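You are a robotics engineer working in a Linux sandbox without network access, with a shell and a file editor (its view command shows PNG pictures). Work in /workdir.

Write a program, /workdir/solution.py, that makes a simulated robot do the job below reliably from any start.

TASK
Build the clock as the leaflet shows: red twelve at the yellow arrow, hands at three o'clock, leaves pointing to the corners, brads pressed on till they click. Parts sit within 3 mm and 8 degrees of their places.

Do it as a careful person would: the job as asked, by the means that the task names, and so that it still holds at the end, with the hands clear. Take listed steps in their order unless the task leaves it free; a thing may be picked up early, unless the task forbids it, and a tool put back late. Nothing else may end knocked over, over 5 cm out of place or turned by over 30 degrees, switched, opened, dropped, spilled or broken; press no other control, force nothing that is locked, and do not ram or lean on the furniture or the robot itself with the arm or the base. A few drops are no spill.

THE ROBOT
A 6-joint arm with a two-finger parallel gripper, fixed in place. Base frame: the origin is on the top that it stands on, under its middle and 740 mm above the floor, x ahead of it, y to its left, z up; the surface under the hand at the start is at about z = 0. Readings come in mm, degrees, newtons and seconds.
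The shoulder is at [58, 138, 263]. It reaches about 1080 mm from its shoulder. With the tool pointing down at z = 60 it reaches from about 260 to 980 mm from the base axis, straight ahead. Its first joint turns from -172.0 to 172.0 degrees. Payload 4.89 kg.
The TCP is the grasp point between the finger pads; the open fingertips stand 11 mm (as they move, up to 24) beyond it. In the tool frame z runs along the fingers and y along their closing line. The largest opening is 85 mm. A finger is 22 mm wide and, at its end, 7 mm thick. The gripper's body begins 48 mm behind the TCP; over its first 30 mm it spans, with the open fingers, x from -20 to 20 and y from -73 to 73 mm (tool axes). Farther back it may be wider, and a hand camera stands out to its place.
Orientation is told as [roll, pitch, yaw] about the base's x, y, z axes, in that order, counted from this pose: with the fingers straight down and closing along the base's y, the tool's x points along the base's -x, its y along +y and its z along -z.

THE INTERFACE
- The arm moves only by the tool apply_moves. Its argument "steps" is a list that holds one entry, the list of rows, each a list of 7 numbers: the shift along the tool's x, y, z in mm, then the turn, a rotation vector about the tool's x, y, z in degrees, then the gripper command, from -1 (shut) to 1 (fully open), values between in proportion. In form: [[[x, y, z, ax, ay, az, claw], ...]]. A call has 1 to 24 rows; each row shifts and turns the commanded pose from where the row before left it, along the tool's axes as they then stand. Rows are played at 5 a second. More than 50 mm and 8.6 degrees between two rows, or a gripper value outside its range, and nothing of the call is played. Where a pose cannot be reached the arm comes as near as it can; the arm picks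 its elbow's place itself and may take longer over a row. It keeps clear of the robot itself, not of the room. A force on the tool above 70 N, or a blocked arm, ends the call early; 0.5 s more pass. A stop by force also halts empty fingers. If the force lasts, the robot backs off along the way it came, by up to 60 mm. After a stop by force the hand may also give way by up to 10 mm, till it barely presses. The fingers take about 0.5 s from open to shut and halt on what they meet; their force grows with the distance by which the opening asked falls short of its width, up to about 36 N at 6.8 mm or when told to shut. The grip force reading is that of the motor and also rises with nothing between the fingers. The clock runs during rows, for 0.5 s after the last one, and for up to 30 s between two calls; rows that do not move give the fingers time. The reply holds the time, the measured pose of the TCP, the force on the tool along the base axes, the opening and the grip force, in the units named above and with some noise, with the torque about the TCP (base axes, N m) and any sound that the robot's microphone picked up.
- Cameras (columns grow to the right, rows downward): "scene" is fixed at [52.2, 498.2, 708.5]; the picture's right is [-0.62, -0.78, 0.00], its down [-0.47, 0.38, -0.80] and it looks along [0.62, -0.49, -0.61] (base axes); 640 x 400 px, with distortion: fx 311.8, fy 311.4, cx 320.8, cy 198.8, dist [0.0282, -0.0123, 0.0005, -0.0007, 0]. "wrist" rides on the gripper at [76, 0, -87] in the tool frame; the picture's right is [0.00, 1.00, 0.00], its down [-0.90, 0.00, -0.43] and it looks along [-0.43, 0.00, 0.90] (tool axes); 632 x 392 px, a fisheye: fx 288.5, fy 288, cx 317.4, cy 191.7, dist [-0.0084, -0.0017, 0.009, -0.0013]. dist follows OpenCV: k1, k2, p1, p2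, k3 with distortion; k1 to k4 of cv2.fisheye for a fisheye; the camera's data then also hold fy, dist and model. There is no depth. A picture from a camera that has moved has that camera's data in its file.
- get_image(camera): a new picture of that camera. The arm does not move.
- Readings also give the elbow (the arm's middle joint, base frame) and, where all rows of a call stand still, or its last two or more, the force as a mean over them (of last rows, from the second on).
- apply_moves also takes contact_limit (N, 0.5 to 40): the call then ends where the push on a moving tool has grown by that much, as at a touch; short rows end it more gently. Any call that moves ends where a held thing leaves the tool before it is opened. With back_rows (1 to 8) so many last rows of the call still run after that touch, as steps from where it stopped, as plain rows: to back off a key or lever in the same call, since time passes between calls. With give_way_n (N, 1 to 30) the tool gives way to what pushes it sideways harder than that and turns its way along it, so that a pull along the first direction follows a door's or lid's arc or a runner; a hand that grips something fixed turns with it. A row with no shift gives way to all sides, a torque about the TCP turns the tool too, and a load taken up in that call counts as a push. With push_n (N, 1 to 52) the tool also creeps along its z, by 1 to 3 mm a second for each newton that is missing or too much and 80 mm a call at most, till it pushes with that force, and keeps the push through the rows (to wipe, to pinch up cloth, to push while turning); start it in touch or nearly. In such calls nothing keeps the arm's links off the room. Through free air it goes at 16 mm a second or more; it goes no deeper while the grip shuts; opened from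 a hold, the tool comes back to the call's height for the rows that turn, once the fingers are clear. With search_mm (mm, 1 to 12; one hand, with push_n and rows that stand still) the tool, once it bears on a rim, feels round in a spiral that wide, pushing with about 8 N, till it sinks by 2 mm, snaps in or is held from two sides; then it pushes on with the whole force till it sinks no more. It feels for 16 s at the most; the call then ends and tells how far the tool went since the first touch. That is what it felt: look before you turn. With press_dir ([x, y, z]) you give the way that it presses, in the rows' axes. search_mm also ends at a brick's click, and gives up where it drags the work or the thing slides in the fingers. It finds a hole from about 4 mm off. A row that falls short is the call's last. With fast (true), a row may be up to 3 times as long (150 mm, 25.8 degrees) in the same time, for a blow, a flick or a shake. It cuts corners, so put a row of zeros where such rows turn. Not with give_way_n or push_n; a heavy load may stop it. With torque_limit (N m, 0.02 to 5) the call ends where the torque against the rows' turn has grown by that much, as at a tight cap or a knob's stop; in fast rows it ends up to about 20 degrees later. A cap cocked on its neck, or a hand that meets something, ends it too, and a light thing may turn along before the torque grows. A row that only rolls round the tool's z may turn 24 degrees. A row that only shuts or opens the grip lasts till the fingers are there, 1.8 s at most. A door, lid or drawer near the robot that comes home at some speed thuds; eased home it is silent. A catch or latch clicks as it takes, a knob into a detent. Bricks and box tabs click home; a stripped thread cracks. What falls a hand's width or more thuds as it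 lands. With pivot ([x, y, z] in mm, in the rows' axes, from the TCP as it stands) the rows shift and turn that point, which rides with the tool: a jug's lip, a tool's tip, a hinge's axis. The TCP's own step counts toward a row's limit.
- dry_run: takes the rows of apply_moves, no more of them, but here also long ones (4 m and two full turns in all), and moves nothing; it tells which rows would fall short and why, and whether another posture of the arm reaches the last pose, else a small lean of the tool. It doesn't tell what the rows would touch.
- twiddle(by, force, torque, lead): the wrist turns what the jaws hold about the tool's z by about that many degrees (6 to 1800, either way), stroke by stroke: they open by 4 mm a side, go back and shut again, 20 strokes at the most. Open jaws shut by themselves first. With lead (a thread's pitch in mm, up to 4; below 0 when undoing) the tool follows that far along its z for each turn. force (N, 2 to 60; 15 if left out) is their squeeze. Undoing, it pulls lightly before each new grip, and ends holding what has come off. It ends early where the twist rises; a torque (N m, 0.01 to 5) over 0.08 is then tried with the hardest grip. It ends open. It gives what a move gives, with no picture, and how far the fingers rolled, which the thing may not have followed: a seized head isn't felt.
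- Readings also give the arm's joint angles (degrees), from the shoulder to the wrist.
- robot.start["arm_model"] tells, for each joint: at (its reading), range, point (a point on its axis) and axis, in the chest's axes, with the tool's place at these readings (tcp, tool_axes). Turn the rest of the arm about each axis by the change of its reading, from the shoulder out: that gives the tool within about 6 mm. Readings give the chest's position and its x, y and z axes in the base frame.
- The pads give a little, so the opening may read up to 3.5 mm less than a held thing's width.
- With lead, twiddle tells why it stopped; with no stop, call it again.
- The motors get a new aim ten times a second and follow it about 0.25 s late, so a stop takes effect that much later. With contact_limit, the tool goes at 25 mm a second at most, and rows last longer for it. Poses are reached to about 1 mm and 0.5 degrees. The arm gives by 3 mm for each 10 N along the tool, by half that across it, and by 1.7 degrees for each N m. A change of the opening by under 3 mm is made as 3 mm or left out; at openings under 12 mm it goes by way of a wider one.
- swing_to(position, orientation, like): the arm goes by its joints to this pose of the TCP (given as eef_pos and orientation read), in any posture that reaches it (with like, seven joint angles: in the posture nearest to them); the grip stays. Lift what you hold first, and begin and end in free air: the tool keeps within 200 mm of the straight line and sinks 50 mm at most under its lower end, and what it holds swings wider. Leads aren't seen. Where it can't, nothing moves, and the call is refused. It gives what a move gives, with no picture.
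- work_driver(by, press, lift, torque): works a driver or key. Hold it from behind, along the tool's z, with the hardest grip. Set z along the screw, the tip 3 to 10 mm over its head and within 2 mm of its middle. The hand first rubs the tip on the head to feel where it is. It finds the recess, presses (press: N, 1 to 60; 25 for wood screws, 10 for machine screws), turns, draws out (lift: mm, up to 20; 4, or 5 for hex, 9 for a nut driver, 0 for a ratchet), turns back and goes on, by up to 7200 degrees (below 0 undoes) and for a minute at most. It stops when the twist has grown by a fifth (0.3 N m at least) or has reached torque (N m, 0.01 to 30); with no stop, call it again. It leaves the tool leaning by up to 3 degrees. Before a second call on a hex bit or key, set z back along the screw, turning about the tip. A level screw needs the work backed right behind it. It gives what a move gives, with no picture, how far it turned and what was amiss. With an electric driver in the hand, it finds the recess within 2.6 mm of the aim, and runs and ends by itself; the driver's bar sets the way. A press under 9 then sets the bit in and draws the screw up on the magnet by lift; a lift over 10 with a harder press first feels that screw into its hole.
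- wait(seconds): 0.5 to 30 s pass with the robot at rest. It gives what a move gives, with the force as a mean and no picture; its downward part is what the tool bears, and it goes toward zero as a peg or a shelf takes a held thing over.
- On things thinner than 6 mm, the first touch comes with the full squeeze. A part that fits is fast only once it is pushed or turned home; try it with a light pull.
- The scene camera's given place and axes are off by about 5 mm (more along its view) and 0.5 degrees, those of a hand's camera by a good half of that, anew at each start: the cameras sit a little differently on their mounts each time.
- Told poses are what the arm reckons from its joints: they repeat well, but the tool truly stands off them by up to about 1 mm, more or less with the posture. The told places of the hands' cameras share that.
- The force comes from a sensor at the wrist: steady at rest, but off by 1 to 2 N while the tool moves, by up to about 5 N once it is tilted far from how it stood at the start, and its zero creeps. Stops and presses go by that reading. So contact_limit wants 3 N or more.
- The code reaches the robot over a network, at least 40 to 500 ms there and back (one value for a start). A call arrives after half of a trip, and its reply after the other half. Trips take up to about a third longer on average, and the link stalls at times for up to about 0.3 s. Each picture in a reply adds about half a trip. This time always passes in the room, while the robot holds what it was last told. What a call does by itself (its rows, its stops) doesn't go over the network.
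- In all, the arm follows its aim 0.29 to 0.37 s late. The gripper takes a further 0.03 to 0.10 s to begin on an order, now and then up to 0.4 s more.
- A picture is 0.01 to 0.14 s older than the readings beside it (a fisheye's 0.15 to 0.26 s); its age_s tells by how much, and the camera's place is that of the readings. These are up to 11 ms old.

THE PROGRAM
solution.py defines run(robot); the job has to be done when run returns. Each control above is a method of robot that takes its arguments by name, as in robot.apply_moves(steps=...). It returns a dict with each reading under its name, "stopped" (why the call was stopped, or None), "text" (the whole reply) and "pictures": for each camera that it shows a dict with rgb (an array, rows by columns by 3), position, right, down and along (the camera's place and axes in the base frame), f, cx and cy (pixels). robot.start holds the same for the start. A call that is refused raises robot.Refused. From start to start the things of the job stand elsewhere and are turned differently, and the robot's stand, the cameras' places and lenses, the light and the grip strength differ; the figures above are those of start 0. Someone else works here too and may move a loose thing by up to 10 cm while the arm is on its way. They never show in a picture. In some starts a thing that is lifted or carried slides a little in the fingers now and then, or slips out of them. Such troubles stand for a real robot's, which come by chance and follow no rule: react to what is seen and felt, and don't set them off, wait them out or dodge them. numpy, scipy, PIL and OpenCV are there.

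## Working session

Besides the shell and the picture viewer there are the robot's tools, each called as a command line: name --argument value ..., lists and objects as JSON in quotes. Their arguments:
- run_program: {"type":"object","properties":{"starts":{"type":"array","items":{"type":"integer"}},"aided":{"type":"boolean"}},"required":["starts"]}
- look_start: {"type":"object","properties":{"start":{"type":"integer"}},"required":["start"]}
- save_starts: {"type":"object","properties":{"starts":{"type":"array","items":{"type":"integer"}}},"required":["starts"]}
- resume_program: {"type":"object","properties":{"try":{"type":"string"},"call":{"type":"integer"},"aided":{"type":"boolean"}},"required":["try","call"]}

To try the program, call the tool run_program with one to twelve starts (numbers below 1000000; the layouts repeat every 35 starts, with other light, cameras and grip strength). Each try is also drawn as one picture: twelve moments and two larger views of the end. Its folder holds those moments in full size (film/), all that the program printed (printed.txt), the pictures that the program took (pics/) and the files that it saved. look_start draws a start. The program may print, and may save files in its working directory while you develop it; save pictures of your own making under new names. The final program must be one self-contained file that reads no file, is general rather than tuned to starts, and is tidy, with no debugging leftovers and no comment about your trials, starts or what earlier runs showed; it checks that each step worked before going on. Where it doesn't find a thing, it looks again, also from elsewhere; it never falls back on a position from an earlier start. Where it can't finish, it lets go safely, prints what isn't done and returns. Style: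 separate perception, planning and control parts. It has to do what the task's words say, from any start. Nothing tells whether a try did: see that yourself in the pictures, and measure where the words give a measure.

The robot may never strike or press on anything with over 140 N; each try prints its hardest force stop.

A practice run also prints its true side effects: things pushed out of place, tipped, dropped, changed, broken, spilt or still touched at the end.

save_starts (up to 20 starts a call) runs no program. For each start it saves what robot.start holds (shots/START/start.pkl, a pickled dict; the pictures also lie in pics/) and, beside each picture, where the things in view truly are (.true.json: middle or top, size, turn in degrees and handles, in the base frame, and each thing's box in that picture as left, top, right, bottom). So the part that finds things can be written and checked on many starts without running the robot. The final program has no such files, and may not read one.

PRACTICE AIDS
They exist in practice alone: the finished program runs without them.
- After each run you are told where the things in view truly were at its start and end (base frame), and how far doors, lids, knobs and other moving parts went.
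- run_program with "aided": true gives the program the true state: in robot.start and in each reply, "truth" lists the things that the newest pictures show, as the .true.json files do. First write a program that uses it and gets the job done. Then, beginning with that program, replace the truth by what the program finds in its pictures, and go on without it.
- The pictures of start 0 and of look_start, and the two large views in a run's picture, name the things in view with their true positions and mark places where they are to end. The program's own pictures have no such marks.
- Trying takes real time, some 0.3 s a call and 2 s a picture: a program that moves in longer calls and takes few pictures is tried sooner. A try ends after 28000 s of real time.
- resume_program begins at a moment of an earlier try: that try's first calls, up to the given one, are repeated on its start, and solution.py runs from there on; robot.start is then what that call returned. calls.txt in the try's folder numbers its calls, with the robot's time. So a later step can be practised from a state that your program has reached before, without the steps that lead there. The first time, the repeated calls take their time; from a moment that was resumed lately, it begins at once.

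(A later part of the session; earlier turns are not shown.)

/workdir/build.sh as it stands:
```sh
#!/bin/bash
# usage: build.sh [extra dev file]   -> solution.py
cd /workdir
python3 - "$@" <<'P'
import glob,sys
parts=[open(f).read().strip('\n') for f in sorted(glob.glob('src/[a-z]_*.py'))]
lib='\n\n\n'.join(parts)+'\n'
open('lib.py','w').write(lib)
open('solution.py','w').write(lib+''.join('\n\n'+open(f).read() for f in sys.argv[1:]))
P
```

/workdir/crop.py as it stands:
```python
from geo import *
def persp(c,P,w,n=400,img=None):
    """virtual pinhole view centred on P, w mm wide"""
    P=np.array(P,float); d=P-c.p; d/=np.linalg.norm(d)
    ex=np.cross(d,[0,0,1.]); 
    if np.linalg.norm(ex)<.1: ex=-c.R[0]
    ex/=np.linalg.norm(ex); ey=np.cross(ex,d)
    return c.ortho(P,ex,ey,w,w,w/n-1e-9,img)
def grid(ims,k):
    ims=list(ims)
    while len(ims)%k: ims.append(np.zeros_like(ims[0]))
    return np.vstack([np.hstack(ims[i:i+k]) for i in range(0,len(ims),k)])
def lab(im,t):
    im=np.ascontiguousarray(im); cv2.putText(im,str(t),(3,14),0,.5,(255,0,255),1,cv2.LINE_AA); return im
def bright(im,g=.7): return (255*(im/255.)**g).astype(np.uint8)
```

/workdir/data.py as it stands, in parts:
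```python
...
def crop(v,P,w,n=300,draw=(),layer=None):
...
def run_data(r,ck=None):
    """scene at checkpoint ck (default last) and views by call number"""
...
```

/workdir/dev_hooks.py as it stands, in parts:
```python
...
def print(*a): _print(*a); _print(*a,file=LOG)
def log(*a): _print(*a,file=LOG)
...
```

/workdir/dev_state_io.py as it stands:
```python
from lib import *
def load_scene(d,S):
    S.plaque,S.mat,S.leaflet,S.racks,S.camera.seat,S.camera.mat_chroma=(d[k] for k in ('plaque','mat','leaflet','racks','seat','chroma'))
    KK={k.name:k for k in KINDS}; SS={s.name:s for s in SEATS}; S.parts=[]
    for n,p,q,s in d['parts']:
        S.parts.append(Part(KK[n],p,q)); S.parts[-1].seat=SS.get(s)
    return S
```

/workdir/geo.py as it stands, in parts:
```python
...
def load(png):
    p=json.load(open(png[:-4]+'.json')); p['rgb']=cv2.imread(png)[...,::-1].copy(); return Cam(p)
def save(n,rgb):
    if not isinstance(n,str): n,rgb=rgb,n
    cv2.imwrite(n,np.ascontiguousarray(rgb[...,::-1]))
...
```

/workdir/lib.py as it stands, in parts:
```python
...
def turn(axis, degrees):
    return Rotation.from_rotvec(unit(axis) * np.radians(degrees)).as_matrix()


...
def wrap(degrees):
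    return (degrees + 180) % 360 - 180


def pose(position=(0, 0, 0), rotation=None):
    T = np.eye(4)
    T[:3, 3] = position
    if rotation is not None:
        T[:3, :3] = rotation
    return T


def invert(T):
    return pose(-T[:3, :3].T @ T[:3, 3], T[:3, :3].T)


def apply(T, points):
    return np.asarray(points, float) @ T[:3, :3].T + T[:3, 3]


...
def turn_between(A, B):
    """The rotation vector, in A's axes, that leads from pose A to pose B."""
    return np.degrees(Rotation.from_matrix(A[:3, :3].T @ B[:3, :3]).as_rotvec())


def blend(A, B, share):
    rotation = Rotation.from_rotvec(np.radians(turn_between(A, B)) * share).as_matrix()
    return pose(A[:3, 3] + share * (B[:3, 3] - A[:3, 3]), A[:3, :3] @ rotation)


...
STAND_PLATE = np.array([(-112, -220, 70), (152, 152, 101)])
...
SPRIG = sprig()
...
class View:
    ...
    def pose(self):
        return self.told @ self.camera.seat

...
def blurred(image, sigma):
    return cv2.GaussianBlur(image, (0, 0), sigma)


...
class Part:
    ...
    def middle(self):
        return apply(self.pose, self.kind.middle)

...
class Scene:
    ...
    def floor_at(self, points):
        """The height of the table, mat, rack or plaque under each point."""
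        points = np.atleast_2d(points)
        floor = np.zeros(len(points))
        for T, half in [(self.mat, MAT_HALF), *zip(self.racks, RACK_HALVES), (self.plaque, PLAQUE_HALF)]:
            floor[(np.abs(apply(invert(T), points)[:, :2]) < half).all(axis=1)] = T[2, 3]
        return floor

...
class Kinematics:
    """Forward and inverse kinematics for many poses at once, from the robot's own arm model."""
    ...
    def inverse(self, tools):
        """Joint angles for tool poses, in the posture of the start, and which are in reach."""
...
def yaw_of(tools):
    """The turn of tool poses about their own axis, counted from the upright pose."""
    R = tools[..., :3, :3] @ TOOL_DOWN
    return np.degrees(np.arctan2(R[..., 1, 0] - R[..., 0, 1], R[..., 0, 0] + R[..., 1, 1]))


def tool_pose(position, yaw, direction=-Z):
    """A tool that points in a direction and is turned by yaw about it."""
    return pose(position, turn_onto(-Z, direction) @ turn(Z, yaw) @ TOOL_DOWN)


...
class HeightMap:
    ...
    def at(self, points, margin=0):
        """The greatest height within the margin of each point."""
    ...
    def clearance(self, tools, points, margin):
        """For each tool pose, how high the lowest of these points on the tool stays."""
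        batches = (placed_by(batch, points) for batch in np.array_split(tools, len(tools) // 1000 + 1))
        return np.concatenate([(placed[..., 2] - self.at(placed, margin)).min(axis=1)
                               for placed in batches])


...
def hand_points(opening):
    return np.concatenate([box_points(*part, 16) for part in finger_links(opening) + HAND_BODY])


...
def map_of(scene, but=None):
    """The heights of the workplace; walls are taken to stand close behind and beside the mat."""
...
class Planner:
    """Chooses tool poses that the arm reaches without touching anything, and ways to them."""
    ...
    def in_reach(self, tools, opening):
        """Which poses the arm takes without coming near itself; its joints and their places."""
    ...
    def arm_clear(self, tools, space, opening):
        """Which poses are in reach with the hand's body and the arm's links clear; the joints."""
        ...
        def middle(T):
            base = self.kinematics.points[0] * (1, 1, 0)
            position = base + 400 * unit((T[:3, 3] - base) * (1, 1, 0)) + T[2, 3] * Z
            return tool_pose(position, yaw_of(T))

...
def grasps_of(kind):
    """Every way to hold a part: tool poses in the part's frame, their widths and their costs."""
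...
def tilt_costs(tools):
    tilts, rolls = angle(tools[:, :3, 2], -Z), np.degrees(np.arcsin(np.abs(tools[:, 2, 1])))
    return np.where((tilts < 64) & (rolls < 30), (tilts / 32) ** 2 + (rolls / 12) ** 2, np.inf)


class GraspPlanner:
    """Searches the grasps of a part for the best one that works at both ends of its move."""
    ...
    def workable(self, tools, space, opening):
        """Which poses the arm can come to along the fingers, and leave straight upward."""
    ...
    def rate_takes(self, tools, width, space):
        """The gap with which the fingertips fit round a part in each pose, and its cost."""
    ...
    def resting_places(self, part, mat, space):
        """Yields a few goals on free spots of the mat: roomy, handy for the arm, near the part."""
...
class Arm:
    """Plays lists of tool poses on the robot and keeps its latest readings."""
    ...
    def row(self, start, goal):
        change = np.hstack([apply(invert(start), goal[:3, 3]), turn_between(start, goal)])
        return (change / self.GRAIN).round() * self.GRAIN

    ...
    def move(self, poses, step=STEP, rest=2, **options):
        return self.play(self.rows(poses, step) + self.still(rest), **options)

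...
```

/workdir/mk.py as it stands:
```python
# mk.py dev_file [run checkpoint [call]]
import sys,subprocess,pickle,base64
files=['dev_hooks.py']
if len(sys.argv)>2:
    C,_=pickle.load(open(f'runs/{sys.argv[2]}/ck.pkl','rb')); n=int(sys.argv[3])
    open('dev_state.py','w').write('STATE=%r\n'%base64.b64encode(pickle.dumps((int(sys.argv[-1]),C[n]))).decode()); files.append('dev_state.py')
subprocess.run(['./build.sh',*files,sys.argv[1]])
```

View /workdir/v/a.png

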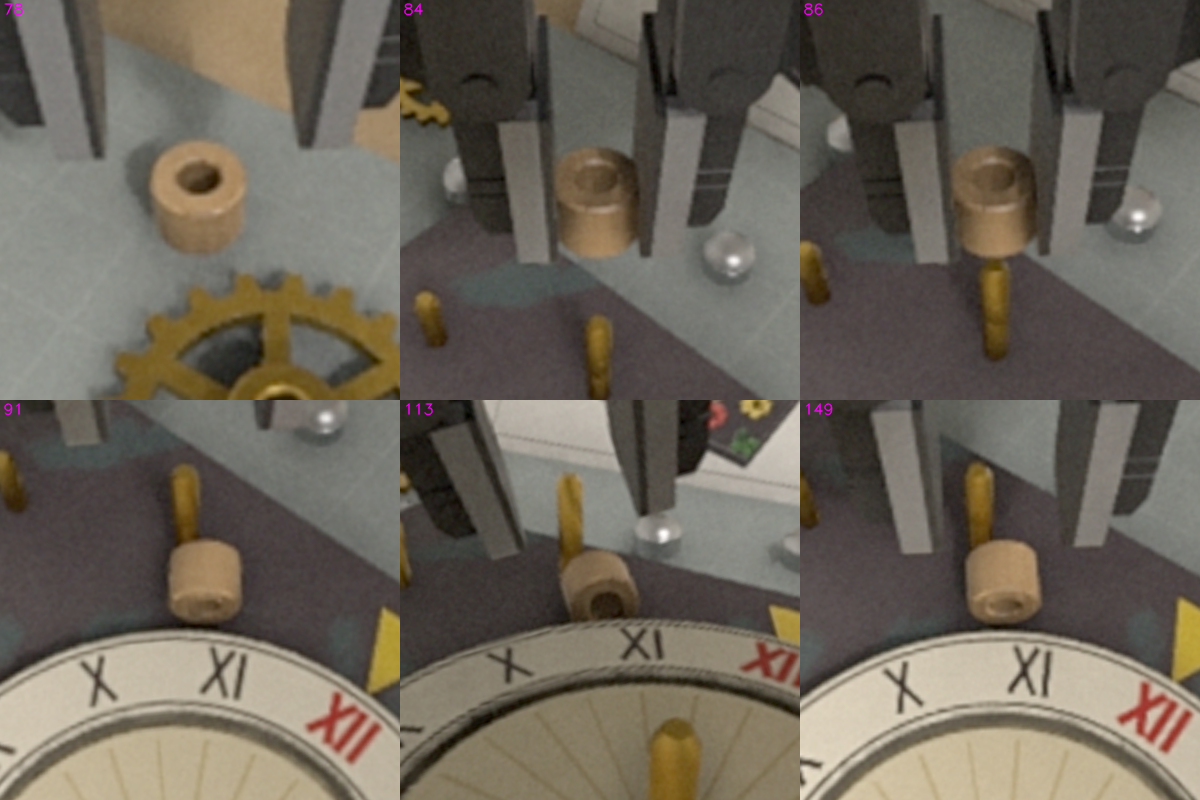

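```bash
cd /workdir && grep -n "== #" runs/024_start10/log.txt | head -30; awk '/== #.* hour hand/,0' runs/024_start10/log.txt | cut -c1-220 | head -60
```

```text
1:== #59 dial ring t=153 cpu=62
14:== #82 bobbin for the white gear t=197 cpu=65
26:== #99 bobbin for the orange gear t=229 cpu=66
38:== #115 teal gear t=263 cpu=68
50:== #132 gold gear t=292 cpu=70
62:== #149 white gear t=322 cpu=73
74:== #166 orange gear t=353 cpu=75
87:== #194 hour hand t=410 cpu=81
100:== #218 minute hand t=463 cpu=84
168:== #1241 end t=3140 cpu=706
== #194 hour hand t=410 cpu=81
    194 take [ 639.66 -244.81    7.88] 0.0 w 14 5.5 tilt 0.0 0.03 tip [0. 0. 2.] short 0.0
    197 measure 1.49 [ 1.39  0.52 -2.47] 0.62
    197 measured [-0.01  0.16  0.12] [ 0.   -0.    0.52]
    200 grip 13.7 [-0.3  -0.23 -0.12]
    204 plaque 0.76 [-0.18 -0.73  0.17]
    206 plaque 0.74 [ 0.11 -0.2   0.36]
    206 in hand 0.29 0.41 [-1.53  0.07  0.  ] [0.   0.   0.86]
    207 above [ 0.43 -0.26]
    208 height 1.67 0.0
    211 plaque 0.74 [ 0.16  0.25 -0.29]
    211 on seat 0.3 0.21 [ 0.04 -0.5  -0.91] [ 0.03 -0.   -4.26]
    217 on seat 0.33 0.3 [ 0.12 -0.43  0.05] [ 0.03 -0.   -3.99]
== #218 minute hand t=463 cpu=84
    218 take [ 724.81 -244.86    7.54] 0.0 w 14 5.5 tilt 0.0 0.03 tip [0. 0. 2.] short 0.0
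    221 measure 1.55 [ 1.51  0.45 -2.51] 0.24
    221 measured [-0.09  0.02  0.46] [ 0.   -0.    0.21]
    224 grip 13.7 [ 0.04 -0.47  0.48]
    227 plaque 0.83 [0.19 0.09 0.16]
    229 plaque 0.84 [ 0.15 -0.07 -0.04]
    229 in hand 0.35 0.46 [-0.25 -0.07  0.  ] [ 0.  -0.   0.6]
    231 above [ 0.5  -0.31]
    232 height 2.24 0.0
    235 plaque 0.83 [-0.24  0.29  0.02]
    235 on seat 0.27 0.26 [-0.02 -0.13  0.41] [-0.   -0.03 -4.23]
    240 on seat 0.3 0.33 [ 0.66 -0.03 -2.3 ] [-0.   -0.03 -4.99]
    240 take [ 450.44 -275.     44.88] 0.0 w 14 5.5 tilt 0.0 0.03 tip [0. 0. 3.] short 0.0
    243 measure 0.4 [-0.25 -2.88 -1.05] 0.6
minute hand: the part does not lie as it did
   #361  [13.9, -454.8, 141.7] F [0.6, -0.1, -1.1] op 85.2 0.1 {'out of reach, approached as far as the arm can': "row 4 (row 4: the arm would meet the robot's body; short by 26.0 mm and 5.0 degrees)"}
   #362  [13.1, -454.3, 140.6] F [1.3, 0.0, -0.3] op 85.2 0.0 {'out of reach, approached as far as the arm can': "row 1 (row 1: the arm would meet the robot's body; short by 15.0 mm and 6.0 degrees)"}
   #363  [13.1, -454.4, 140.7] F [1.3, 0.0, -0.4] op 85.2 0.1 {'out of reach, approached as far as the arm can': "row 1 (row 1: the arm would meet the robot's body; short by 15.0 mm and 5.0 degrees)"}
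   #364  [12.0, -453.9, 140.3] F [1.0, -0.3, -0.1] op 85.2 0.1 {'out of reach, approached as far as the arm can': "row 1 (row 1: the arm would meet the robot's body; short by 6.0 mm and 4.0 degrees)"}
   #365  [11.9, -453.9, 140.4] F [1.0, -0.3, -0.1] op 85.2 0.0 {'out of reach, approached as far as the arm can': "row 1 (row 1: the arm would meet the robot's body; short by 11.0 mm and 6.0 degrees)"}
   #366  [11.9, -453.9, 140.4] F [1.2, -0.3, -0.2] op 85.2 0.0 {'out of reach, approached as far as the arm can': "row 1 (row 1: the arm would meet the robot's body; short by 33.0 mm and 2.0 degrees)"}
   #367  [11.9, -453.9, 140.4] F [1.1, -0.3, 0.0] op 85.2 0.0 {'out of reach, approached as far as the arm can': "row 1 (row 1: the arm would meet the robot's body; short by 30.0 mm and 4.0 degrees)"}
minute hand: no loose minute hand is to be found
   #479  [12.2, -455.0, 140.8] F [1.5, 0.0, -0.9] op 85.2 0.0 {'out of reach, approached as far as the arm can': "row 4 (row 4: the arm would meet the robot's body; short by 25.0 mm and 5.0 degrees)"}
   #480  [12.2, -454.9, 140.8] F [1.0, 0.1, -0.7] op 85.2 0.0 {'out of reach, approached as far as the arm can': "row 1 (row 1: the arm would meet the robot's body; short by 20.0 mm and 6.0 degrees)"}
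   #481  [12.2, -454.9, 140.8] F [1.0, 0.0, -1.0] op 85.2 0.1 {'out of reach, approached as far as the arm can': "row 1 (row 1: the arm would meet the robot's body; short by 15.0 mm and 6.0 degrees)"}
   #482  [12.2, -454.9, 140.8] F [0.9, -0.1, -1.1] op 85.2 0.0 {'out of reach, approached as far as the arm can': "row 1 (row 1: the arm would meet the robot's body; short by 11.0 mm and 5.0 degrees)"}
   #483  [10.5, -455.1, 140.5] F [0.8, -0.3, -1.4] op 85.2 0.0 {'out of reach, approached as far as the arm can': "row 1 (row 1: the arm would meet the robot's body; short by 5.0 mm and 4.0 degrees)"}
   #484  [10.4, -455.1, 140.5] F [1.0, -0.1, -1.5] op 85.2 0.1 {'out of reach, approached as far as the arm can': "row 1 (row 1: the arm would meet the robot's body; short by 32.0 mm and 2.0 degrees)"}
   #485  [10.4, -455.1, 140.5] F [1.0, -0.1, -1.6] op 85.2 0.0 {'out of reach, approached as far as the arm can': "row 1 (row 1: the arm would meet the robot's body; short by 30.0 mm and 4.0 degrees)"}
minute hand: no loose minute hand is to be found
   #604  [-6.7, -452.7, 138.6] F [0.6, 0.4, -1.6] op 85.2 0.2 {'out of reach, approached as far as the arm can': "row 5 (row 5: the arm would meet the robot's body; short by 27.0 mm and 6.0 degrees)"}
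   #605  [-6.5, -452.7, 138.7] F [0.7, 0.5, -1.4] op 85.2 0.0 {'out of reach, approached as far as the arm can': "row 1 (row 1: the arm would meet the robot's body; short by 8.0 mm and 6.0 degrees)"}
minute hand: no loose minute hand is to be found
   #728  [11.2, -454.6, 145.3] F [0.4, 1.0, -0.7] op 85.2 0.1 {'out of reach, approached as far as the arm can': "row 5 (row 5: the arm would meet the robot's body; short by 25.0 mm and 5.0 degrees)"}
   #729  [11.5, -454.8, 145.5] F [0.0, 0.8, -1.1] op 85.2 0.0 {'out of reach, approached as far as the arm can': "row 1 (row 1: the arm would meet the robot's body; short by 15.0 mm and 5.0 degrees)"}
   #730  [11.5, -454.8, 145.4] F [0.5, 0.7, -0.8] op 85.2 0.0 {'out of reach, approached as far as the arm can': "row 1 (row 1: the arm would meet the robot's body; short by 15.0 mm and 5.0 degrees)"}
   #731  [3.0, -452.7, 142.9] F [0.6, 0.4, -1.3] op 85.2 0.0 {'out of reach, approached as far as the arm can': "row 2 (row 2: the arm would meet the robot's body; short by 6.0 mm and 4.0 degrees)"}
   #732  [3.0, -452.7, 142.9] F [0.4, 0.6, -0.8] op 85.2 0.1 {'out of reach, approached as far as the arm can': "row 1 (row 1: the arm would meet the robot's body; short by 8.0 mm and 6.0 degrees)"}
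   #733  [3.0, -452.7, 142.9] F [0.4, 0.4, -0.8] op 85.2 0.0 {'out of reach, approached as far as the arm can': "row 1 (row 1: the arm would meet the robot's body; short by 30.0 mm and 4.0 degrees)"}
minute hand: no loose minute hand is to be found
   #852  [-6.4, -452.7, 136.8] F [1.0, 1.3, -0.8] op 85.2 0.1 {'out of reach, approached as far as the arm can': "row 5 (row 5: the arm would meet the robot's body; short by 26.0 mm and 6.0 degrees)"}
   #853  [-6.2, -452.7, 136.8] F [1.0, 1.2, -0.8] op 85.2 0.0 {'out of reach, approached as far as the arm can': "row 1 (row 1: the arm would meet the robot's body; short by 8.0 mm and 6.0 degrees)"}
minute hand: no loose minute hand is to be found
   #973  [13.7, -454.2, 140.1] F [1.0, 1.2, -0.6] op 85.2 0.0 {'out of reach, approached as far as the arm can': "row 4 (row 4: the arm would meet the robot's body; short by 27.0 mm and 5.0 degrees)"}
   #974  [14.0, -454.2, 140.1] F [1.2, 1.1, -0.8] op 85.2 0.0 {'out of reach, approached as far as the arm can': "row 1 (row 1: the arm would meet the robot's body; short by 20.0 mm and 6.0 degrees)"}
```

```bash
cd /workdir && awk '/== #.* upper leaves/,0' runs/024_start1/log.txt | cut -c1-260 | head -40; grep -h "in hand" runs/024_start1/log.txt runs/024_start3/log.txt runs/024_start10/log.txt
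```

```text
== #426 upper leaves t=778 cpu=109
    432 take [ 182.87 -184.07   25.82] 0.0 w 44.78 5.5 tilt 24.0 24.08 tip [-1.53 10.39  6.29] short 0.0
    436 measure 1.29 [0.02 0.04 0.05] 0.52
    436 measured [0.3  0.29 0.18] [-0.85  0.   -1.91]
    439 grip 28.7 [-0.27  0.42 -0.41]
upper leaves: the jaws did not close on the part as planned
upper leaves: there is no way to grip the part
upper leaves: there is no way to grip the part
upper leaves: there is no way to grip the part
upper leaves: there is no way to grip the part
upper leaves: there is no way to grip the part
upper leaves: there is no way to grip the part
upper leaves: there is no way to grip the part
upper leaves: there is no way to grip the part
upper leaves: there is no way to grip the part
FAILED the upper leaves could not be put in place
== #488 end t=973 cpu=171
    65 in hand 0.64 0.79 [1.   0.01 0.  ] [ 0. -0. -0.]
    81 in hand 0.51 0.71 [-0.53 -0.18  0.  ] [ 0. -0.  0.]
    97 in hand 0.62 0.83 [-0.08 -0.13 -0.  ] [ 0.  0. -0.]
    114 in hand 0.34 0.69 [ 0.27 -0.21 -0.  ] [-0.  0.  0.]
    130 in hand 0.31 0.49 [ 0.43 -0.07 -0.  ] [-0.  0.  0.]
    153 in hand 0.3 0.68 [ 1.97 -0.17 -0.  ] [-0.  0. -0.]
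    176 in hand 0.31 0.46 [-0.32 -0.37 -0.  ] [ 0.  0. -0.]
    200 in hand 0.31 0.34 [-1.99 -0.05  0.  ] [-0.    0.    5.27]
    219 in hand 0.22 0.35 [-0.76 -0.19  0.  ] [-0.   -0.    7.46]
    238 in hand 0.36 0.44 [-0.04 -0.05  0.  ] [-0. -0. -0.]
    260 in hand 0.37 0.45 [-0.41 -0.14 -0.  ] [-0. -0. -0.]
    283 in hand 0.3 0.39 [ 0.58 -0.11  0.  ] [ 0. -0. -0.]
    311 in hand 0.36 0.46 [ 0.33 -0.06  0.  ] [-0.  0. -0.]
    334 in hand 0.35 0.54 [-0.82 -0.1   0.  ] [0. 0. 0.]
    356 in hand 0.51 0.61 [ 0.23 -0.01 -0.02] [-0.98  0.37  0.  ]
    374 in hand 0.62 0.67 [-1.43 -0.4   0.16] [ 0.96 -2.59  0.  ]
    379 in hand 0.62 0.67 [ 0.18 -0.15  0.01] [-0.1  -0.33 -0.  ]
    399 in hand 0.55 0.58 [ 0.3   0.03 -0.05] [-0.65  0.75  0.  ]
    418 in hand 0.63 0.67 [-0.01  0.98  0.03] [ 1.18 -0.5  -0.  ]
    66 in hand 0.7 0.84 [ 0.27 -0.15 -0.  ] [ 0. -0. -0.]
    85 in hand 0.53 0.84 [-2.56 -0.17  2.37] [ 0.   -2.57 -0.  ]
    105 in hand 0.54 0.68 [-0.64 -0.15 -0.  ] [0. 0. 0.]
    134 in hand 0.32 0.66 [ 0.16 -0.18 -0.  ] [-0.  0. -0.]
    150 in hand 0.29 0.5 [ 0.27 -0.32  0.  ] [ 0.  0. -0.]
    173 in hand 0.34 0.72 [-0.8 -0.1  0. ] [-0. -0.  0.]
    189 in hand 0.28 0.46 [-0.02 -0.31 -0.  ] [ 0.  0. -0.]
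    211 in hand 0.29 0.42 [-0.3   0.12 -0.  ] [-0.   -0.   -0.67]
    232 in hand 0.37 0.46 [-0.67 -0.04 -0.  ] [ 0.   -0.    0.08]
    251 in hand 0.42 0.47 [ 0.24 -0.07 -0.  ] [ 0. -0. -0.]
    272 in hand 0.33 0.5 [-0.18 -0.11  0.  ] [-0. -0. -0.]
    296 in hand 0.25 0.44 [ 0.31 -0.09  0.  ] [ 0. -0.  0.]
    323 in hand 0.35 0.48 [-0.05 -0.1   0.  ] [-0.  0. -0.]
    346 in hand 0.39 0.56 [ 0.27 -0.1   0.  ] [0. 0. 0.]
    368 in hand 0.48 0.64 [ 0.48 -0.72 -0.02] [-1.57  0.15  0.  ]
    387 in hand 0.56 0.68 [0.39 0.47 0.06] [ 0.06 -0.93  0.  ]
    392 in hand 0.54 0.69 [ 0.1  -0.27 -0.02] [0.86 0.43 0.  ]
    410 in hand 0.52 0.56 [ 0.28 -0.91  0.08] [-2.9  -1.41  0.  ]
    436 in hand 0.49 0.5 [ 1.47 -0.15  0.01] [-0.46 -0.13 -0.  ]
    453 in hand 0.58 0.65 [0.44 0.09 0.03] [-1.59 -0.5  -0.  ]
    477 in hand 0.28 0.73 [-0.17  0.28 -0.  ] [-0.    0.   -1.88]
    503 in hand 0.37 0.77 [ 1.36  0.61 -0.55] [0.97 2.15 2.24]
    70 in hand 0.59 0.79 [-0.39  0.12  0.  ] [-0.  0. -0.]
    92 in hand 0.6 0.75 [-0.26 -0.02 -0.  ] [-0.  0.  0.]
    109 in hand 0.48 0.78 [ 0.49  0.02 -0.  ] [-0.  0. -0.]
    125 in hand 0.31 0.67 [-1.18  0.   -0.  ] [0. 0. 0.]
    143 in hand 0.28 0.5 [-0.19  0.26  0.  ] [-0.  0.  0.]
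    159 in hand 0.33 0.68 [-0.16  0.09  0.  ] [-0.  0. -0.]
    183 in hand 0.3 0.42 [-0.57  0.06  0.  ] [-0. -0. -0.]
    206 in hand 0.29 0.41 [-1.53  0.07  0.  ] [0.   0.   0.86]
    229 in hand 0.35 0.46 [-0.25 -0.07  0.  ] [ 0.  -0.   0.6]
```

```bash
cd /workdir && cat > t.py <<'E'
import lib; lib.note=lambda *a:None
from data import *
S,V=run_data('024_start1')
print(V.numbers[-24:])
p=[p for p in S.parts if p.kind is SPRIG]
for q in p: print(q.pose.round(2),q.tilt,q.quality)
ims=[]
for n in V.numbers[-2:]+[436]:
    v=V[n]; q=p[0] if n!=436 else p[1]
    q=min(p,key=lambda q:np.linalg.norm(q.middle[:2]-((160,-299) if n!=436 else (173,-193))))
    ims.append(lab(crop(v,q.middle,110,400,[(SPRIG,q.pose)]),str(n)))
S2,V2=run_data('024_start10',218)
for n in (229,235,243):
    ims.append(lab(crop(V2[n],apply(S2.plaque,[0,15,20]),120,400),str(n)))
save('v/a.png',grid(ims,3))
for n in (221,229,235,238,240,243):
    if n in V2.numbers:
        v=V2[n]; l=np.log(blurred(v.rgb.astype(np.float32),.8)+6).mean(2); print(n,np.percentile(l[:260:4,::4],[5,20,40,60,80,95]), v.rgb[380,150:170].mean(0))
E
python3 t.py
```

```text
[432, 436, 445, 447, 449, 451, 453, 455, 457, 459, 461, 463, 465, 467, 469, 471, 473, 475, 477, 479, 481, 483, 485, 487]
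[[  -0.69   -0.73    0.    182.47]
 [   0.73   -0.69    0.   -185.32]
 [  -0.      0.      1.     26.14]
 [   0.      0.      0.      1.  ]] 0.00011459347208369784 1.297096602731629
[[   0.21    0.41   -0.89  153.74]
 [  -0.42   -0.78   -0.46 -287.64]
 [  -0.88    0.47    0.01    8.43]
 [   0.      0.      0.      1.  ]] 89.29075464149348 1.3091732414523864
221 [3.92 4.52 4.71 4.75 4.76 4.78] [19.55 19.45 17.4 ]
229 [3.28 4.15 4.39 4.62 4.92 5.19] [8.4  8.45 7.05]
235 [3.43 4.23 4.46 4.7  4.99 5.25] [18.65 18.7  16.65]
238 [3.56 4.23 4.46 4.7  5.   5.25] [145.55 144.4  134.2 ]
240 [3.52 4.2  4.39 4.73 4.96 5.21] [90.95 78.9  58.65]
243 [3.36 4.17 4.41 4.65 4.95 5.21] [18.65 18.   15.95]
```

View /workdir/v/a.png

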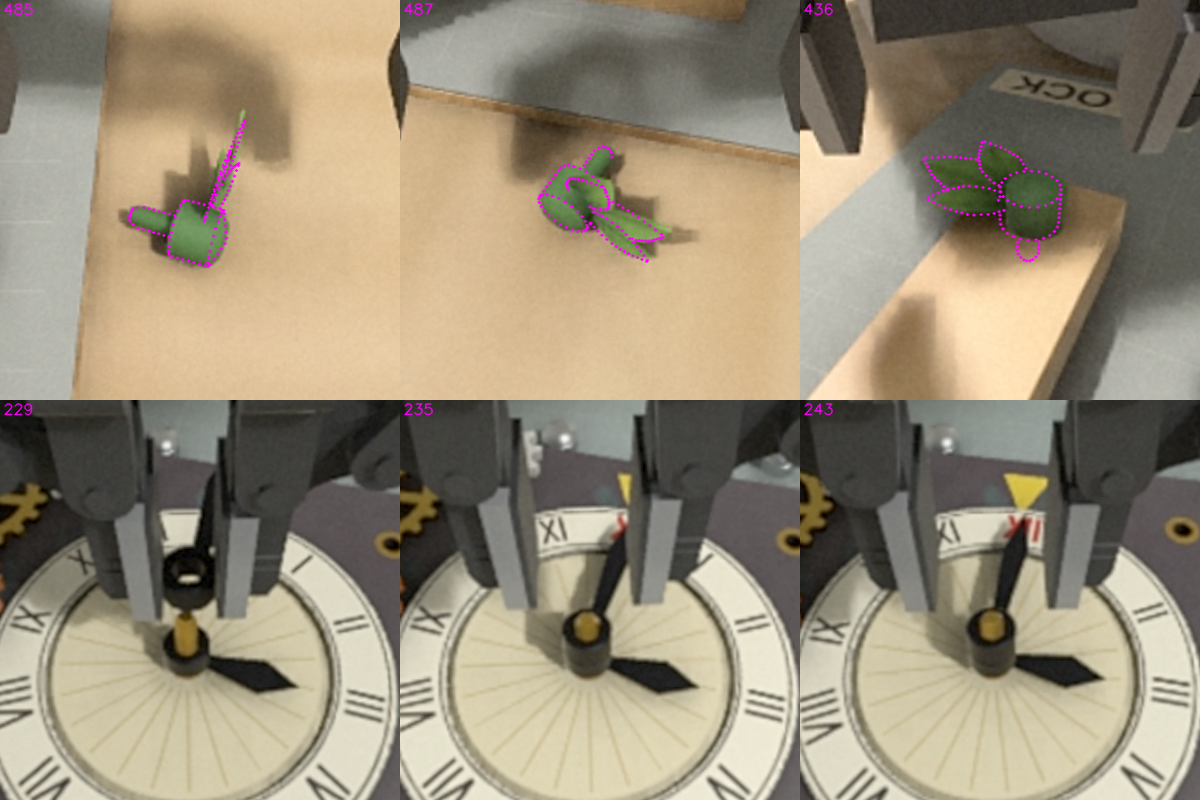

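```bash
cd /workdir && cat > t.py <<'E'
import lib; lib.note=lambda *a:None
from data import *
S,V=run_data('024_start1')
P=Planner(Kinematics(V.C[max(V.C)]['start'])); G=GraspPlanner(P)
part=[p for p in S.parts if p.kind is SPRIG][1]
space=map_of(S,part)
g,w,c=grasps_of(SPRIG); T=part.pose@g.astype(float); tc=tilt_costs(T); ok=np.isfinite(tc)
print(len(g),ok.sum())
for width in sorted(set(w)):
    m=ok&(w==width); gaps,cost=G.rate_takes(T[m],width,space); f=np.isfinite(cost)
    Tm=T[m][f]
    if not len(Tm): print(width,m.sum(),0); continue
    op=width+11
    print(width,m.sum(),f.sum(),'hand',(space.clearance(Tm,hand_points(op),10)>4).sum(),'ik',P.kinematics.inverse(Tm)[1].sum(),'reach',P.in_reach(Tm,op)[0].sum(),'clear',P.arm_clear(Tm,space,op)[0].sum(),'work',G.workable(Tm,space,op).sum())
print([r.spot for r in G.resting_places(part,S.mat,space)])
print(S.mat.round(1), S.floor_at(part.middle))
E
python3 t.py
```

```text
34446 7564
16.0 0 0
42.11975168407981 1318 0
44.77600426432397 1758 1228 hand 394 ik 1228 reach 316 clear 0 work 0
46.43561879924506 2170 302 hand 19 ik 126 reach 16 clear 0 work 0
47.0 2318 0
[array([567.08, 242.94,   8.  ]), array([620.09, 189.88,   8.  ]), array([673.09, 136.82,   8.  ])]
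[[ -0.7   0.7   0.  461.6]
 [ -0.7  -0.7   0.   31.6]
 [  0.    0.    1.    8. ]
 [  0.    0.    0.    1. ]] [0.]
```

```bash
cd /workdir && cat >> t.py <<'E'
width=sorted(set(w))[2]; m=ok&(w==width); gaps,cost=G.rate_takes(T[m],width,space); Tm=T[m][np.isfinite(cost)]
op=width+11
a=space.clearance(Tm,hand_points(op),10)>4; b=P.in_reach(Tm,op)[0]
print('both',(a&b).sum())
def show(Ts):
    for t in Ts[::max(1,len(Ts)//8)]: print(t[:3,3],t[:3,2],round(yaw_of(t)),P.kinematics.inverse(t[None])[0][0].round(), space.clearance(t[None],hand_points(op),10), space.clearance(t[None],hand_points(op),3))
print('hand ok'); show(Tm[a]); print('reach ok'); show(Tm[b])
E
python3 t.py | tail -22
```

```text
 [  0.    0.    0.    1. ]] [0.]
both 264
hand ok
[ 143.75 -304.02   30.34] [ 0.08  0.04 -1.  ] -152 [-103.   19.  153.  169.   86.   49.] [47.38] [47.38]
[ 140.48 -305.72   28.01] [ 0.26  0.14 -0.95] -152 [-110.   19.  150.  155.   79.   41.] [41.42] [41.42]
[ 138.68 -306.66   27.48] [ 0.35  0.18 -0.92] -152 [-113.   20.  148.  149.   76.   37.] [38.85] [38.85]
[ 142.93 -304.45   25.19] [ 0.35  0.18 -0.92] 28 [-113.   20.  148.  150.   75. -143.] [36.56] [36.56]
[ 143.95 -303.92   27.76] [ 0.43  0.23 -0.87] 28 [-115.   21.  146.  142.   73. -146.] [36.95] [36.95]
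[ 142.5  -304.67   26.72] [ 0.51  0.27 -0.82] 28 [-118.   23.  143.  136.   71. -150.] [32.6] [32.6]
[ 141.73 -305.07   24.77] [ 0.58  0.31 -0.75] 28 [-119.   26.  140.  130.   69. -154.] [17.37] [17.37]
[ 147.04 -302.31   26.97] [ 0.65  0.34 -0.68] 28 [-120.   28.  138.  123.   67. -157.] [6.38] [6.38]
[ 145.02 -303.35   20.94] [ 0.76  0.4  -0.51] -153 [-123.   35.  132.  112.   65.   16.] [17.69] [17.69]
reach ok
[ 140.48 -305.72   28.01] [ 0.26  0.14 -0.95] -152 [-110.   19.  150.  155.   79.   41.] [41.42] [41.42]
[ 145.84 -302.93   27.69] [ 0.35  0.18 -0.92] 28 [-113.   19.  148.  149.   75. -142.] [39.06] [39.06]
[ 147.48 -302.08   28.84] [ 0.43  0.23 -0.87] 28 [-115.   20.  146.  142.   73. -146.] [38.04] [38.04]
[ 139.6  -306.18   24.41] [ 0.51  0.27 -0.82] 28 [-118.   23.  143.  136.   71. -151.] [30.29] [30.29]
[ 136.73 -307.68   25.14] [ 0.58  0.31 -0.75] 28 [-120.   26.  140.  129.   69. -154.] [17.74] [17.74]
[ 147.04 -302.31   26.97] [ 0.65  0.34 -0.68] -152 [-120.   28.  138.  123.   67.   23.] [29.15] [29.15]
[ 142.37 -304.74   24.69] [ 0.71  0.37 -0.6 ] -153 [-122.   32.  135.  117.   66.   19.] [24.45] [24.45]
[ 138.16 -306.93   25.53] [ 0.76  0.4  -0.51] -153 [-124.   35.  131.  110.   65.   16.] [22.29] [22.29]
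[ 144.26 -303.75   21.45] [ 0.76  0.4  -0.51] 27 [-123.   35.  132.  111.   65. -164.] [-24.71] [-24.71]
```

```bash
cd /workdir && cat >> t.py <<'E'
print('links')
for t in Tm[a&b][::40]:
    ok,j,pts=P.in_reach(t[None],op); el,wr=pts[0,2],pts[0,3]
    L=np.array([wr+s*(el-wr) for s in (0,.2,.4)]+[pts[0,4]]+[t[:3,3]-l*t[:3,2] for l in (190,245)])
    print(t[:3,2],(L[:,2]-space.at(L,62)).round(), L[:3].round().tolist(), 'elbow',el.round())
E
python3 t.py | tail -8; python3 - <<'E'
import pickle
s=pickle.load(open('/workdir/shots/1/start.pkl','rb')); print(s['pictures']['scene']['position'], s['arm_model'])
E
```

```text
links
[ 0.26  0.14 -0.95] [-618. -541. -465.  181.  209.  262.] [[-8.0, -203.0, 282.0], [-3.0, -189.0, 359.0], [3.0, -174.0, 435.0]] elbow [  19. -130.  666.]
[ 0.35  0.18 -0.92] [-620. -543. -467.  179.  201.  251.] [[-22.0, -212.0, 280.0], [-16.0, -197.0, 357.0], [-9.0, -181.0, 433.0]] elbow [  10. -136.  663.]
[ 0.43  0.23 -0.87] [-622. -546. -469.  177.  192.  240.] [[-36.0, -222.0, 278.0], [-29.0, -206.0, 354.0], [-21.0, -190.0, 431.0]] elbow [   1. -142.  660.]
[ 0.51  0.27 -0.82] [-622. -546. -470.  278.  185.  230.] [[-49.0, -232.0, 278.0], [-41.0, -214.0, 354.0], [-32.0, -197.0, 430.0]] elbow [  -6. -145.  658.]
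[ 0.58  0.31 -0.75] [-632. -556. -481.  268.  169.  210.] [[-72.0, -247.0, 268.0], [-62.0, -230.0, 344.0], [-53.0, -213.0, 419.0]] elbow [ -24. -162.  647.]
[ 0.65  0.34 -0.68] [-642. -566. -490.  258.  155.  192.] [[-90.0, -261.0, 258.0], [-80.0, -244.0, 334.0], [-70.0, -227.0, 410.0]] elbow [ -39. -176.  638.]
[ 0.76  0.4  -0.51] [ 230. -594. -518.  229.  120.  148.] [[-124.0, -288.0, 230.0], [-113.0, -272.0, 306.0], [-103.0, -256.0, 382.0]] elbow [ -71. -209.  610.]
[401.  497.5 707.6] {'at': [-32.07, -3.21, 0.0, 116.02, 112.75, 90.05, -32.06], 'range': [[-170.0, 170.0], [-95.0, 112.0], [0.0, 0.0], [2.0, 164.0], [-66.0, 273.0], [-170.0, 170.0], [-175.0, 175.0]], 'point': [[60.0, 0.0, 0.0], [133.3, 116.9, 0.0], [133.3, 116.9, 0.0], [43.5, 18.6, 424.4], [349.7, -173.3, 272.4], [417.2, -65.7, 272.4], [501.8, -118.8, 172.3]], 'axis': [[0.0, 0.0, 1.0], [0.531, 0.8474, 0.0], [0.0, 0.0, 0.0], [0.531, 0.8474, 0.0], [-0.531, -0.8474, 0.0], [-0.8474, 0.531, 0.001], [-0.0013, -0.0002, -1.0]], 'slides': [False, False, False, False, False, False, False], 'tcp': [501.6, -118.8, 30.3], 'tool_axes': [[-1.0, 0.0002, 0.0013], [0.0002, 1.0, -0.0002], [-0.0013, -0.0002, -1.0]]}
```

View /workdir/runs/024_start1/film.png

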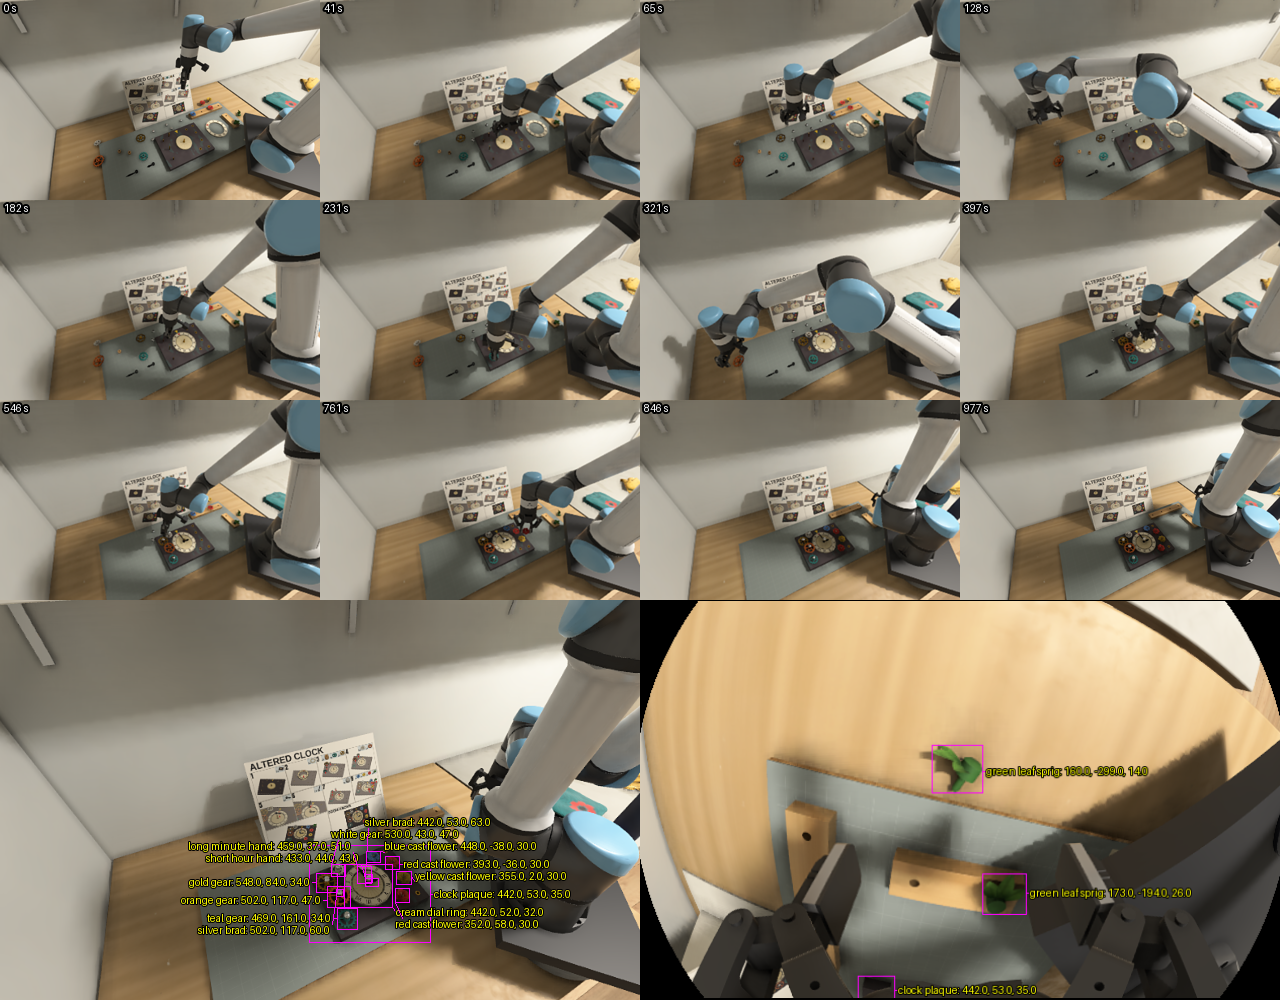

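```bash
cd /workdir && cat > dev_x.py <<'E'
def run(robot):
    arm=Arm(robot); K=Kinematics(robot.start); P=Planner(K); rng=np.random.default_rng(1); out=[]
    base=K.points[0]*(1,1,0)
    arm.move([tool_pose(base+turn(Z,-45)@X*480+260*Z,-45)])
    t0=time.time()
    while len(out)<1500:
        if len(out)%2: b=rng.uniform(-112,-62); r=rng.uniform(200,560)
        else: b=rng.uniform(-85,20); r=rng.uniform(170,360)
        d=turn(Z,rng.uniform(0,360))@turn(Y,rng.uniform(0,50))@-Z
        T=tool_pose(base+turn(Z,b)@X*r+rng.uniform(15,130)*Z,b+rng.uniform(-165,165),d)
        j,ok=K.inverse(T[None])
        if not ok[0]: continue
        hand=apply(T,hand_points(60)); 
        near=np.linalg.norm(np.maximum(np.abs(hand-STAND_PLATE.mean(0))-np.ptp(STAND_PLATE,axis=0)/2,0),axis=1).min()
        if near<3 or hand[:,2].min()<5: continue
        bb=max(b,-62); M=tool_pose(base+turn(Z,bb)@X*480+200*Z,bb+(j[0,0]-j[0,-1]-j[0,0])*1.0)
        way=[M,blend(M,T,.5),T]
        if abs(wrap(yaw_of(M)-yaw_of(arm.tool)))>100: way.insert(0,tool_pose(M[:3,3],bb-j[0,-1]/2))
        rows=[];last=arm.tool
        for W in way: row=np.hstack([apply(invert(last),W[:3,3]),turn_between(last,W)]); rows.append([*row.tolist(),0.4]); last=W
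        try: r=robot.dry_run(steps=[rows])
        except robot.Refused as e: log('refused',e); continue
        out.append((T,len(rows),r['text'][:600]))
        if len(out)<12: log(r['text'][:600])
    pickle.dump((out,{k:robot.start[k] for k in ('arm_model','chest position','chest axes')}),open('dry.pkl','wb'))
E
python3 mk.py dev_x.py
```

```text
(no output)
```

run_program --starts '[1]'

```text
start 1: the program ran to its end; ended at 339 s after 1501 calls; force stops 0; side effects: none; picture: runs/025_start1/film.png
truly, at the start (base frame, mm): clock plaque middle [442.0, 53.0, 35.0], turned -135.0 degrees; cream dial ring middle [283.0, -120.0, 12.0], turned -95.0 degrees; short hour hand middle [565.0, 218.0, 13.0], turned -45.0 degrees; long minute hand middle [631.0, 285.0, 12.0], turned -45.0 degrees; gold gear middle [680.0, 97.0, 14.0], turned -37.0 degrees; teal gear middle [618.0, 190.0, 14.0], turned 21.0 degrees; orange gear middle [820.0, 286.0, 12.0], turned 50.0 degrees; wooden bobbin middle [692.0, 199.0, 15.0], turned 73.0 degrees; white gear middle [894.0, 204.0, 10.0], turned 61.0 degrees; wooden bobbin middle [745.0, 211.0, 15.0], turned -124.0 degrees; red cast flower middle [392.0, -312.0, 16.0], turned 77.0 degrees; yellow cast flower middle [351.0, -364.0, 16.0], turned -29.0 degrees; red cast flower middle [336.0, -265.0, 28.0], turned -135.0 degrees; blue cast flower middle [435.0, -166.0, 28.0], turned -135.0 degrees; green leaf sprig middle [173.0, -193.0, 26.0], turned 135.0 degrees; green leaf sprig middle [160.0, -299.0, 14.0], turned -65.0 degrees
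truly, at the end (base frame, mm): clock plaque middle [442.0, 53.0, 35.0], turned -135.0 degrees; cream dial ring middle [283.0, -120.0, 12.0], turned -95.0 degrees; short hour hand middle [565.0, 218.0, 13.0], turned -45.0 degrees; long minute hand middle [631.0, 285.0, 12.0], turned -45.0 degrees; gold gear middle [680.0, 97.0, 14.0], turned -37.0 degrees; teal gear middle [618.0, 190.0, 14.0], turned 21.0 degrees; orange gear middle [820.0, 286.0, 12.0], turned 50.0 degrees; wooden bobbin middle [692.0, 199.0, 15.0], turned 73.0 degrees; white gear middle [894.0, 204.0, 10.0], turned 61.0 degrees; wooden bobbin middle [745.0, 211.0, 15.0], turned -124.0 degrees; red cast flower middle [392.0, -312.0, 16.0], turned 77.0 degrees; yellow cast flower middle [351.0, -364.0, 16.0], turned -29.0 degrees; red cast flower middle [336.0, -265.0, 28.0], turned -135.0 degrees; blue cast flower middle [435.0, -166.0, 28.0], turned -135.0 degrees; green leaf sprig middle [173.0, -193.0, 26.0], turned 135.0 degrees; green leaf sprig middle [160.0, -299.0, 14.0], turned -65.0 degrees
```

```bash
cd /workdir && cut -c1-420 runs/025_start1/log.txt | head -8; cat > t.py <<'E'
import lib; lib.note=lambda *a:None
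from data import *
import re,collections
out,st=pickle.load(open('runs/025_start1/dry.pkl','rb'))
print(collections.Counter(re.sub(r'[-\d.]+','#',t)[:230] for _,_,t in out).most_common(8))
E
python3 t.py
```

```text
every row is in reach
every row is in reach
every row is in reach
every row is in reach
every row is in reach
every row is in reach
would fall short: row 3 (row 3: the arm would meet the robot's body; short by 36.0 mm and 8.0 degrees; no clear posture reaches the last pose from here; it does with the tool turned by [7.0, 10.0, 9.0] degrees about the base axes)
every row is in reach
[('every row is in reach', 1084), ("would fall short: row # (row #: the arm would meet the robot's body; short by # mm and # degrees; no clear posture reaches the last pose from here; it does with the tool turned by [#, #, #] degrees about the base axes)", 304), ("would fall short: row # (row #: the arm would meet the robot's body; short by # mm and # degrees; no clear posture reaches the last pose from here)", 42), ("would fall short: row #, # (row #: the arm would meet the robot's body; short by # mm and # degrees; no clear posture reaches the last pose from here)", 27), ('would fall short: row #, # (row #: joint # at its end (# is at the shoulder); short by # mm and # degrees; another posture of the arm reaches the last pose)', 18), ("would fall short: row # (row #: the arm would meet the robot's body; short by # mm and # degrees; another posture of the arm reaches the last pose)", 10), ('would fall short: row #, #, # (row #: joint # at its end (# is at the shoulder); short by # mm and # degrees; no clear posture reaches the last pose from here; it does with the tool turned by [#, #, #] degrees about the base axes)', 7), ("would fall short: row #, # (row #: the arm would meet the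 robot's body; short by # mm and # degrees; no clear posture reaches the last pose from here; it does with the tool turned by [#, #, #] degrees about the base axes)", 4)]
```

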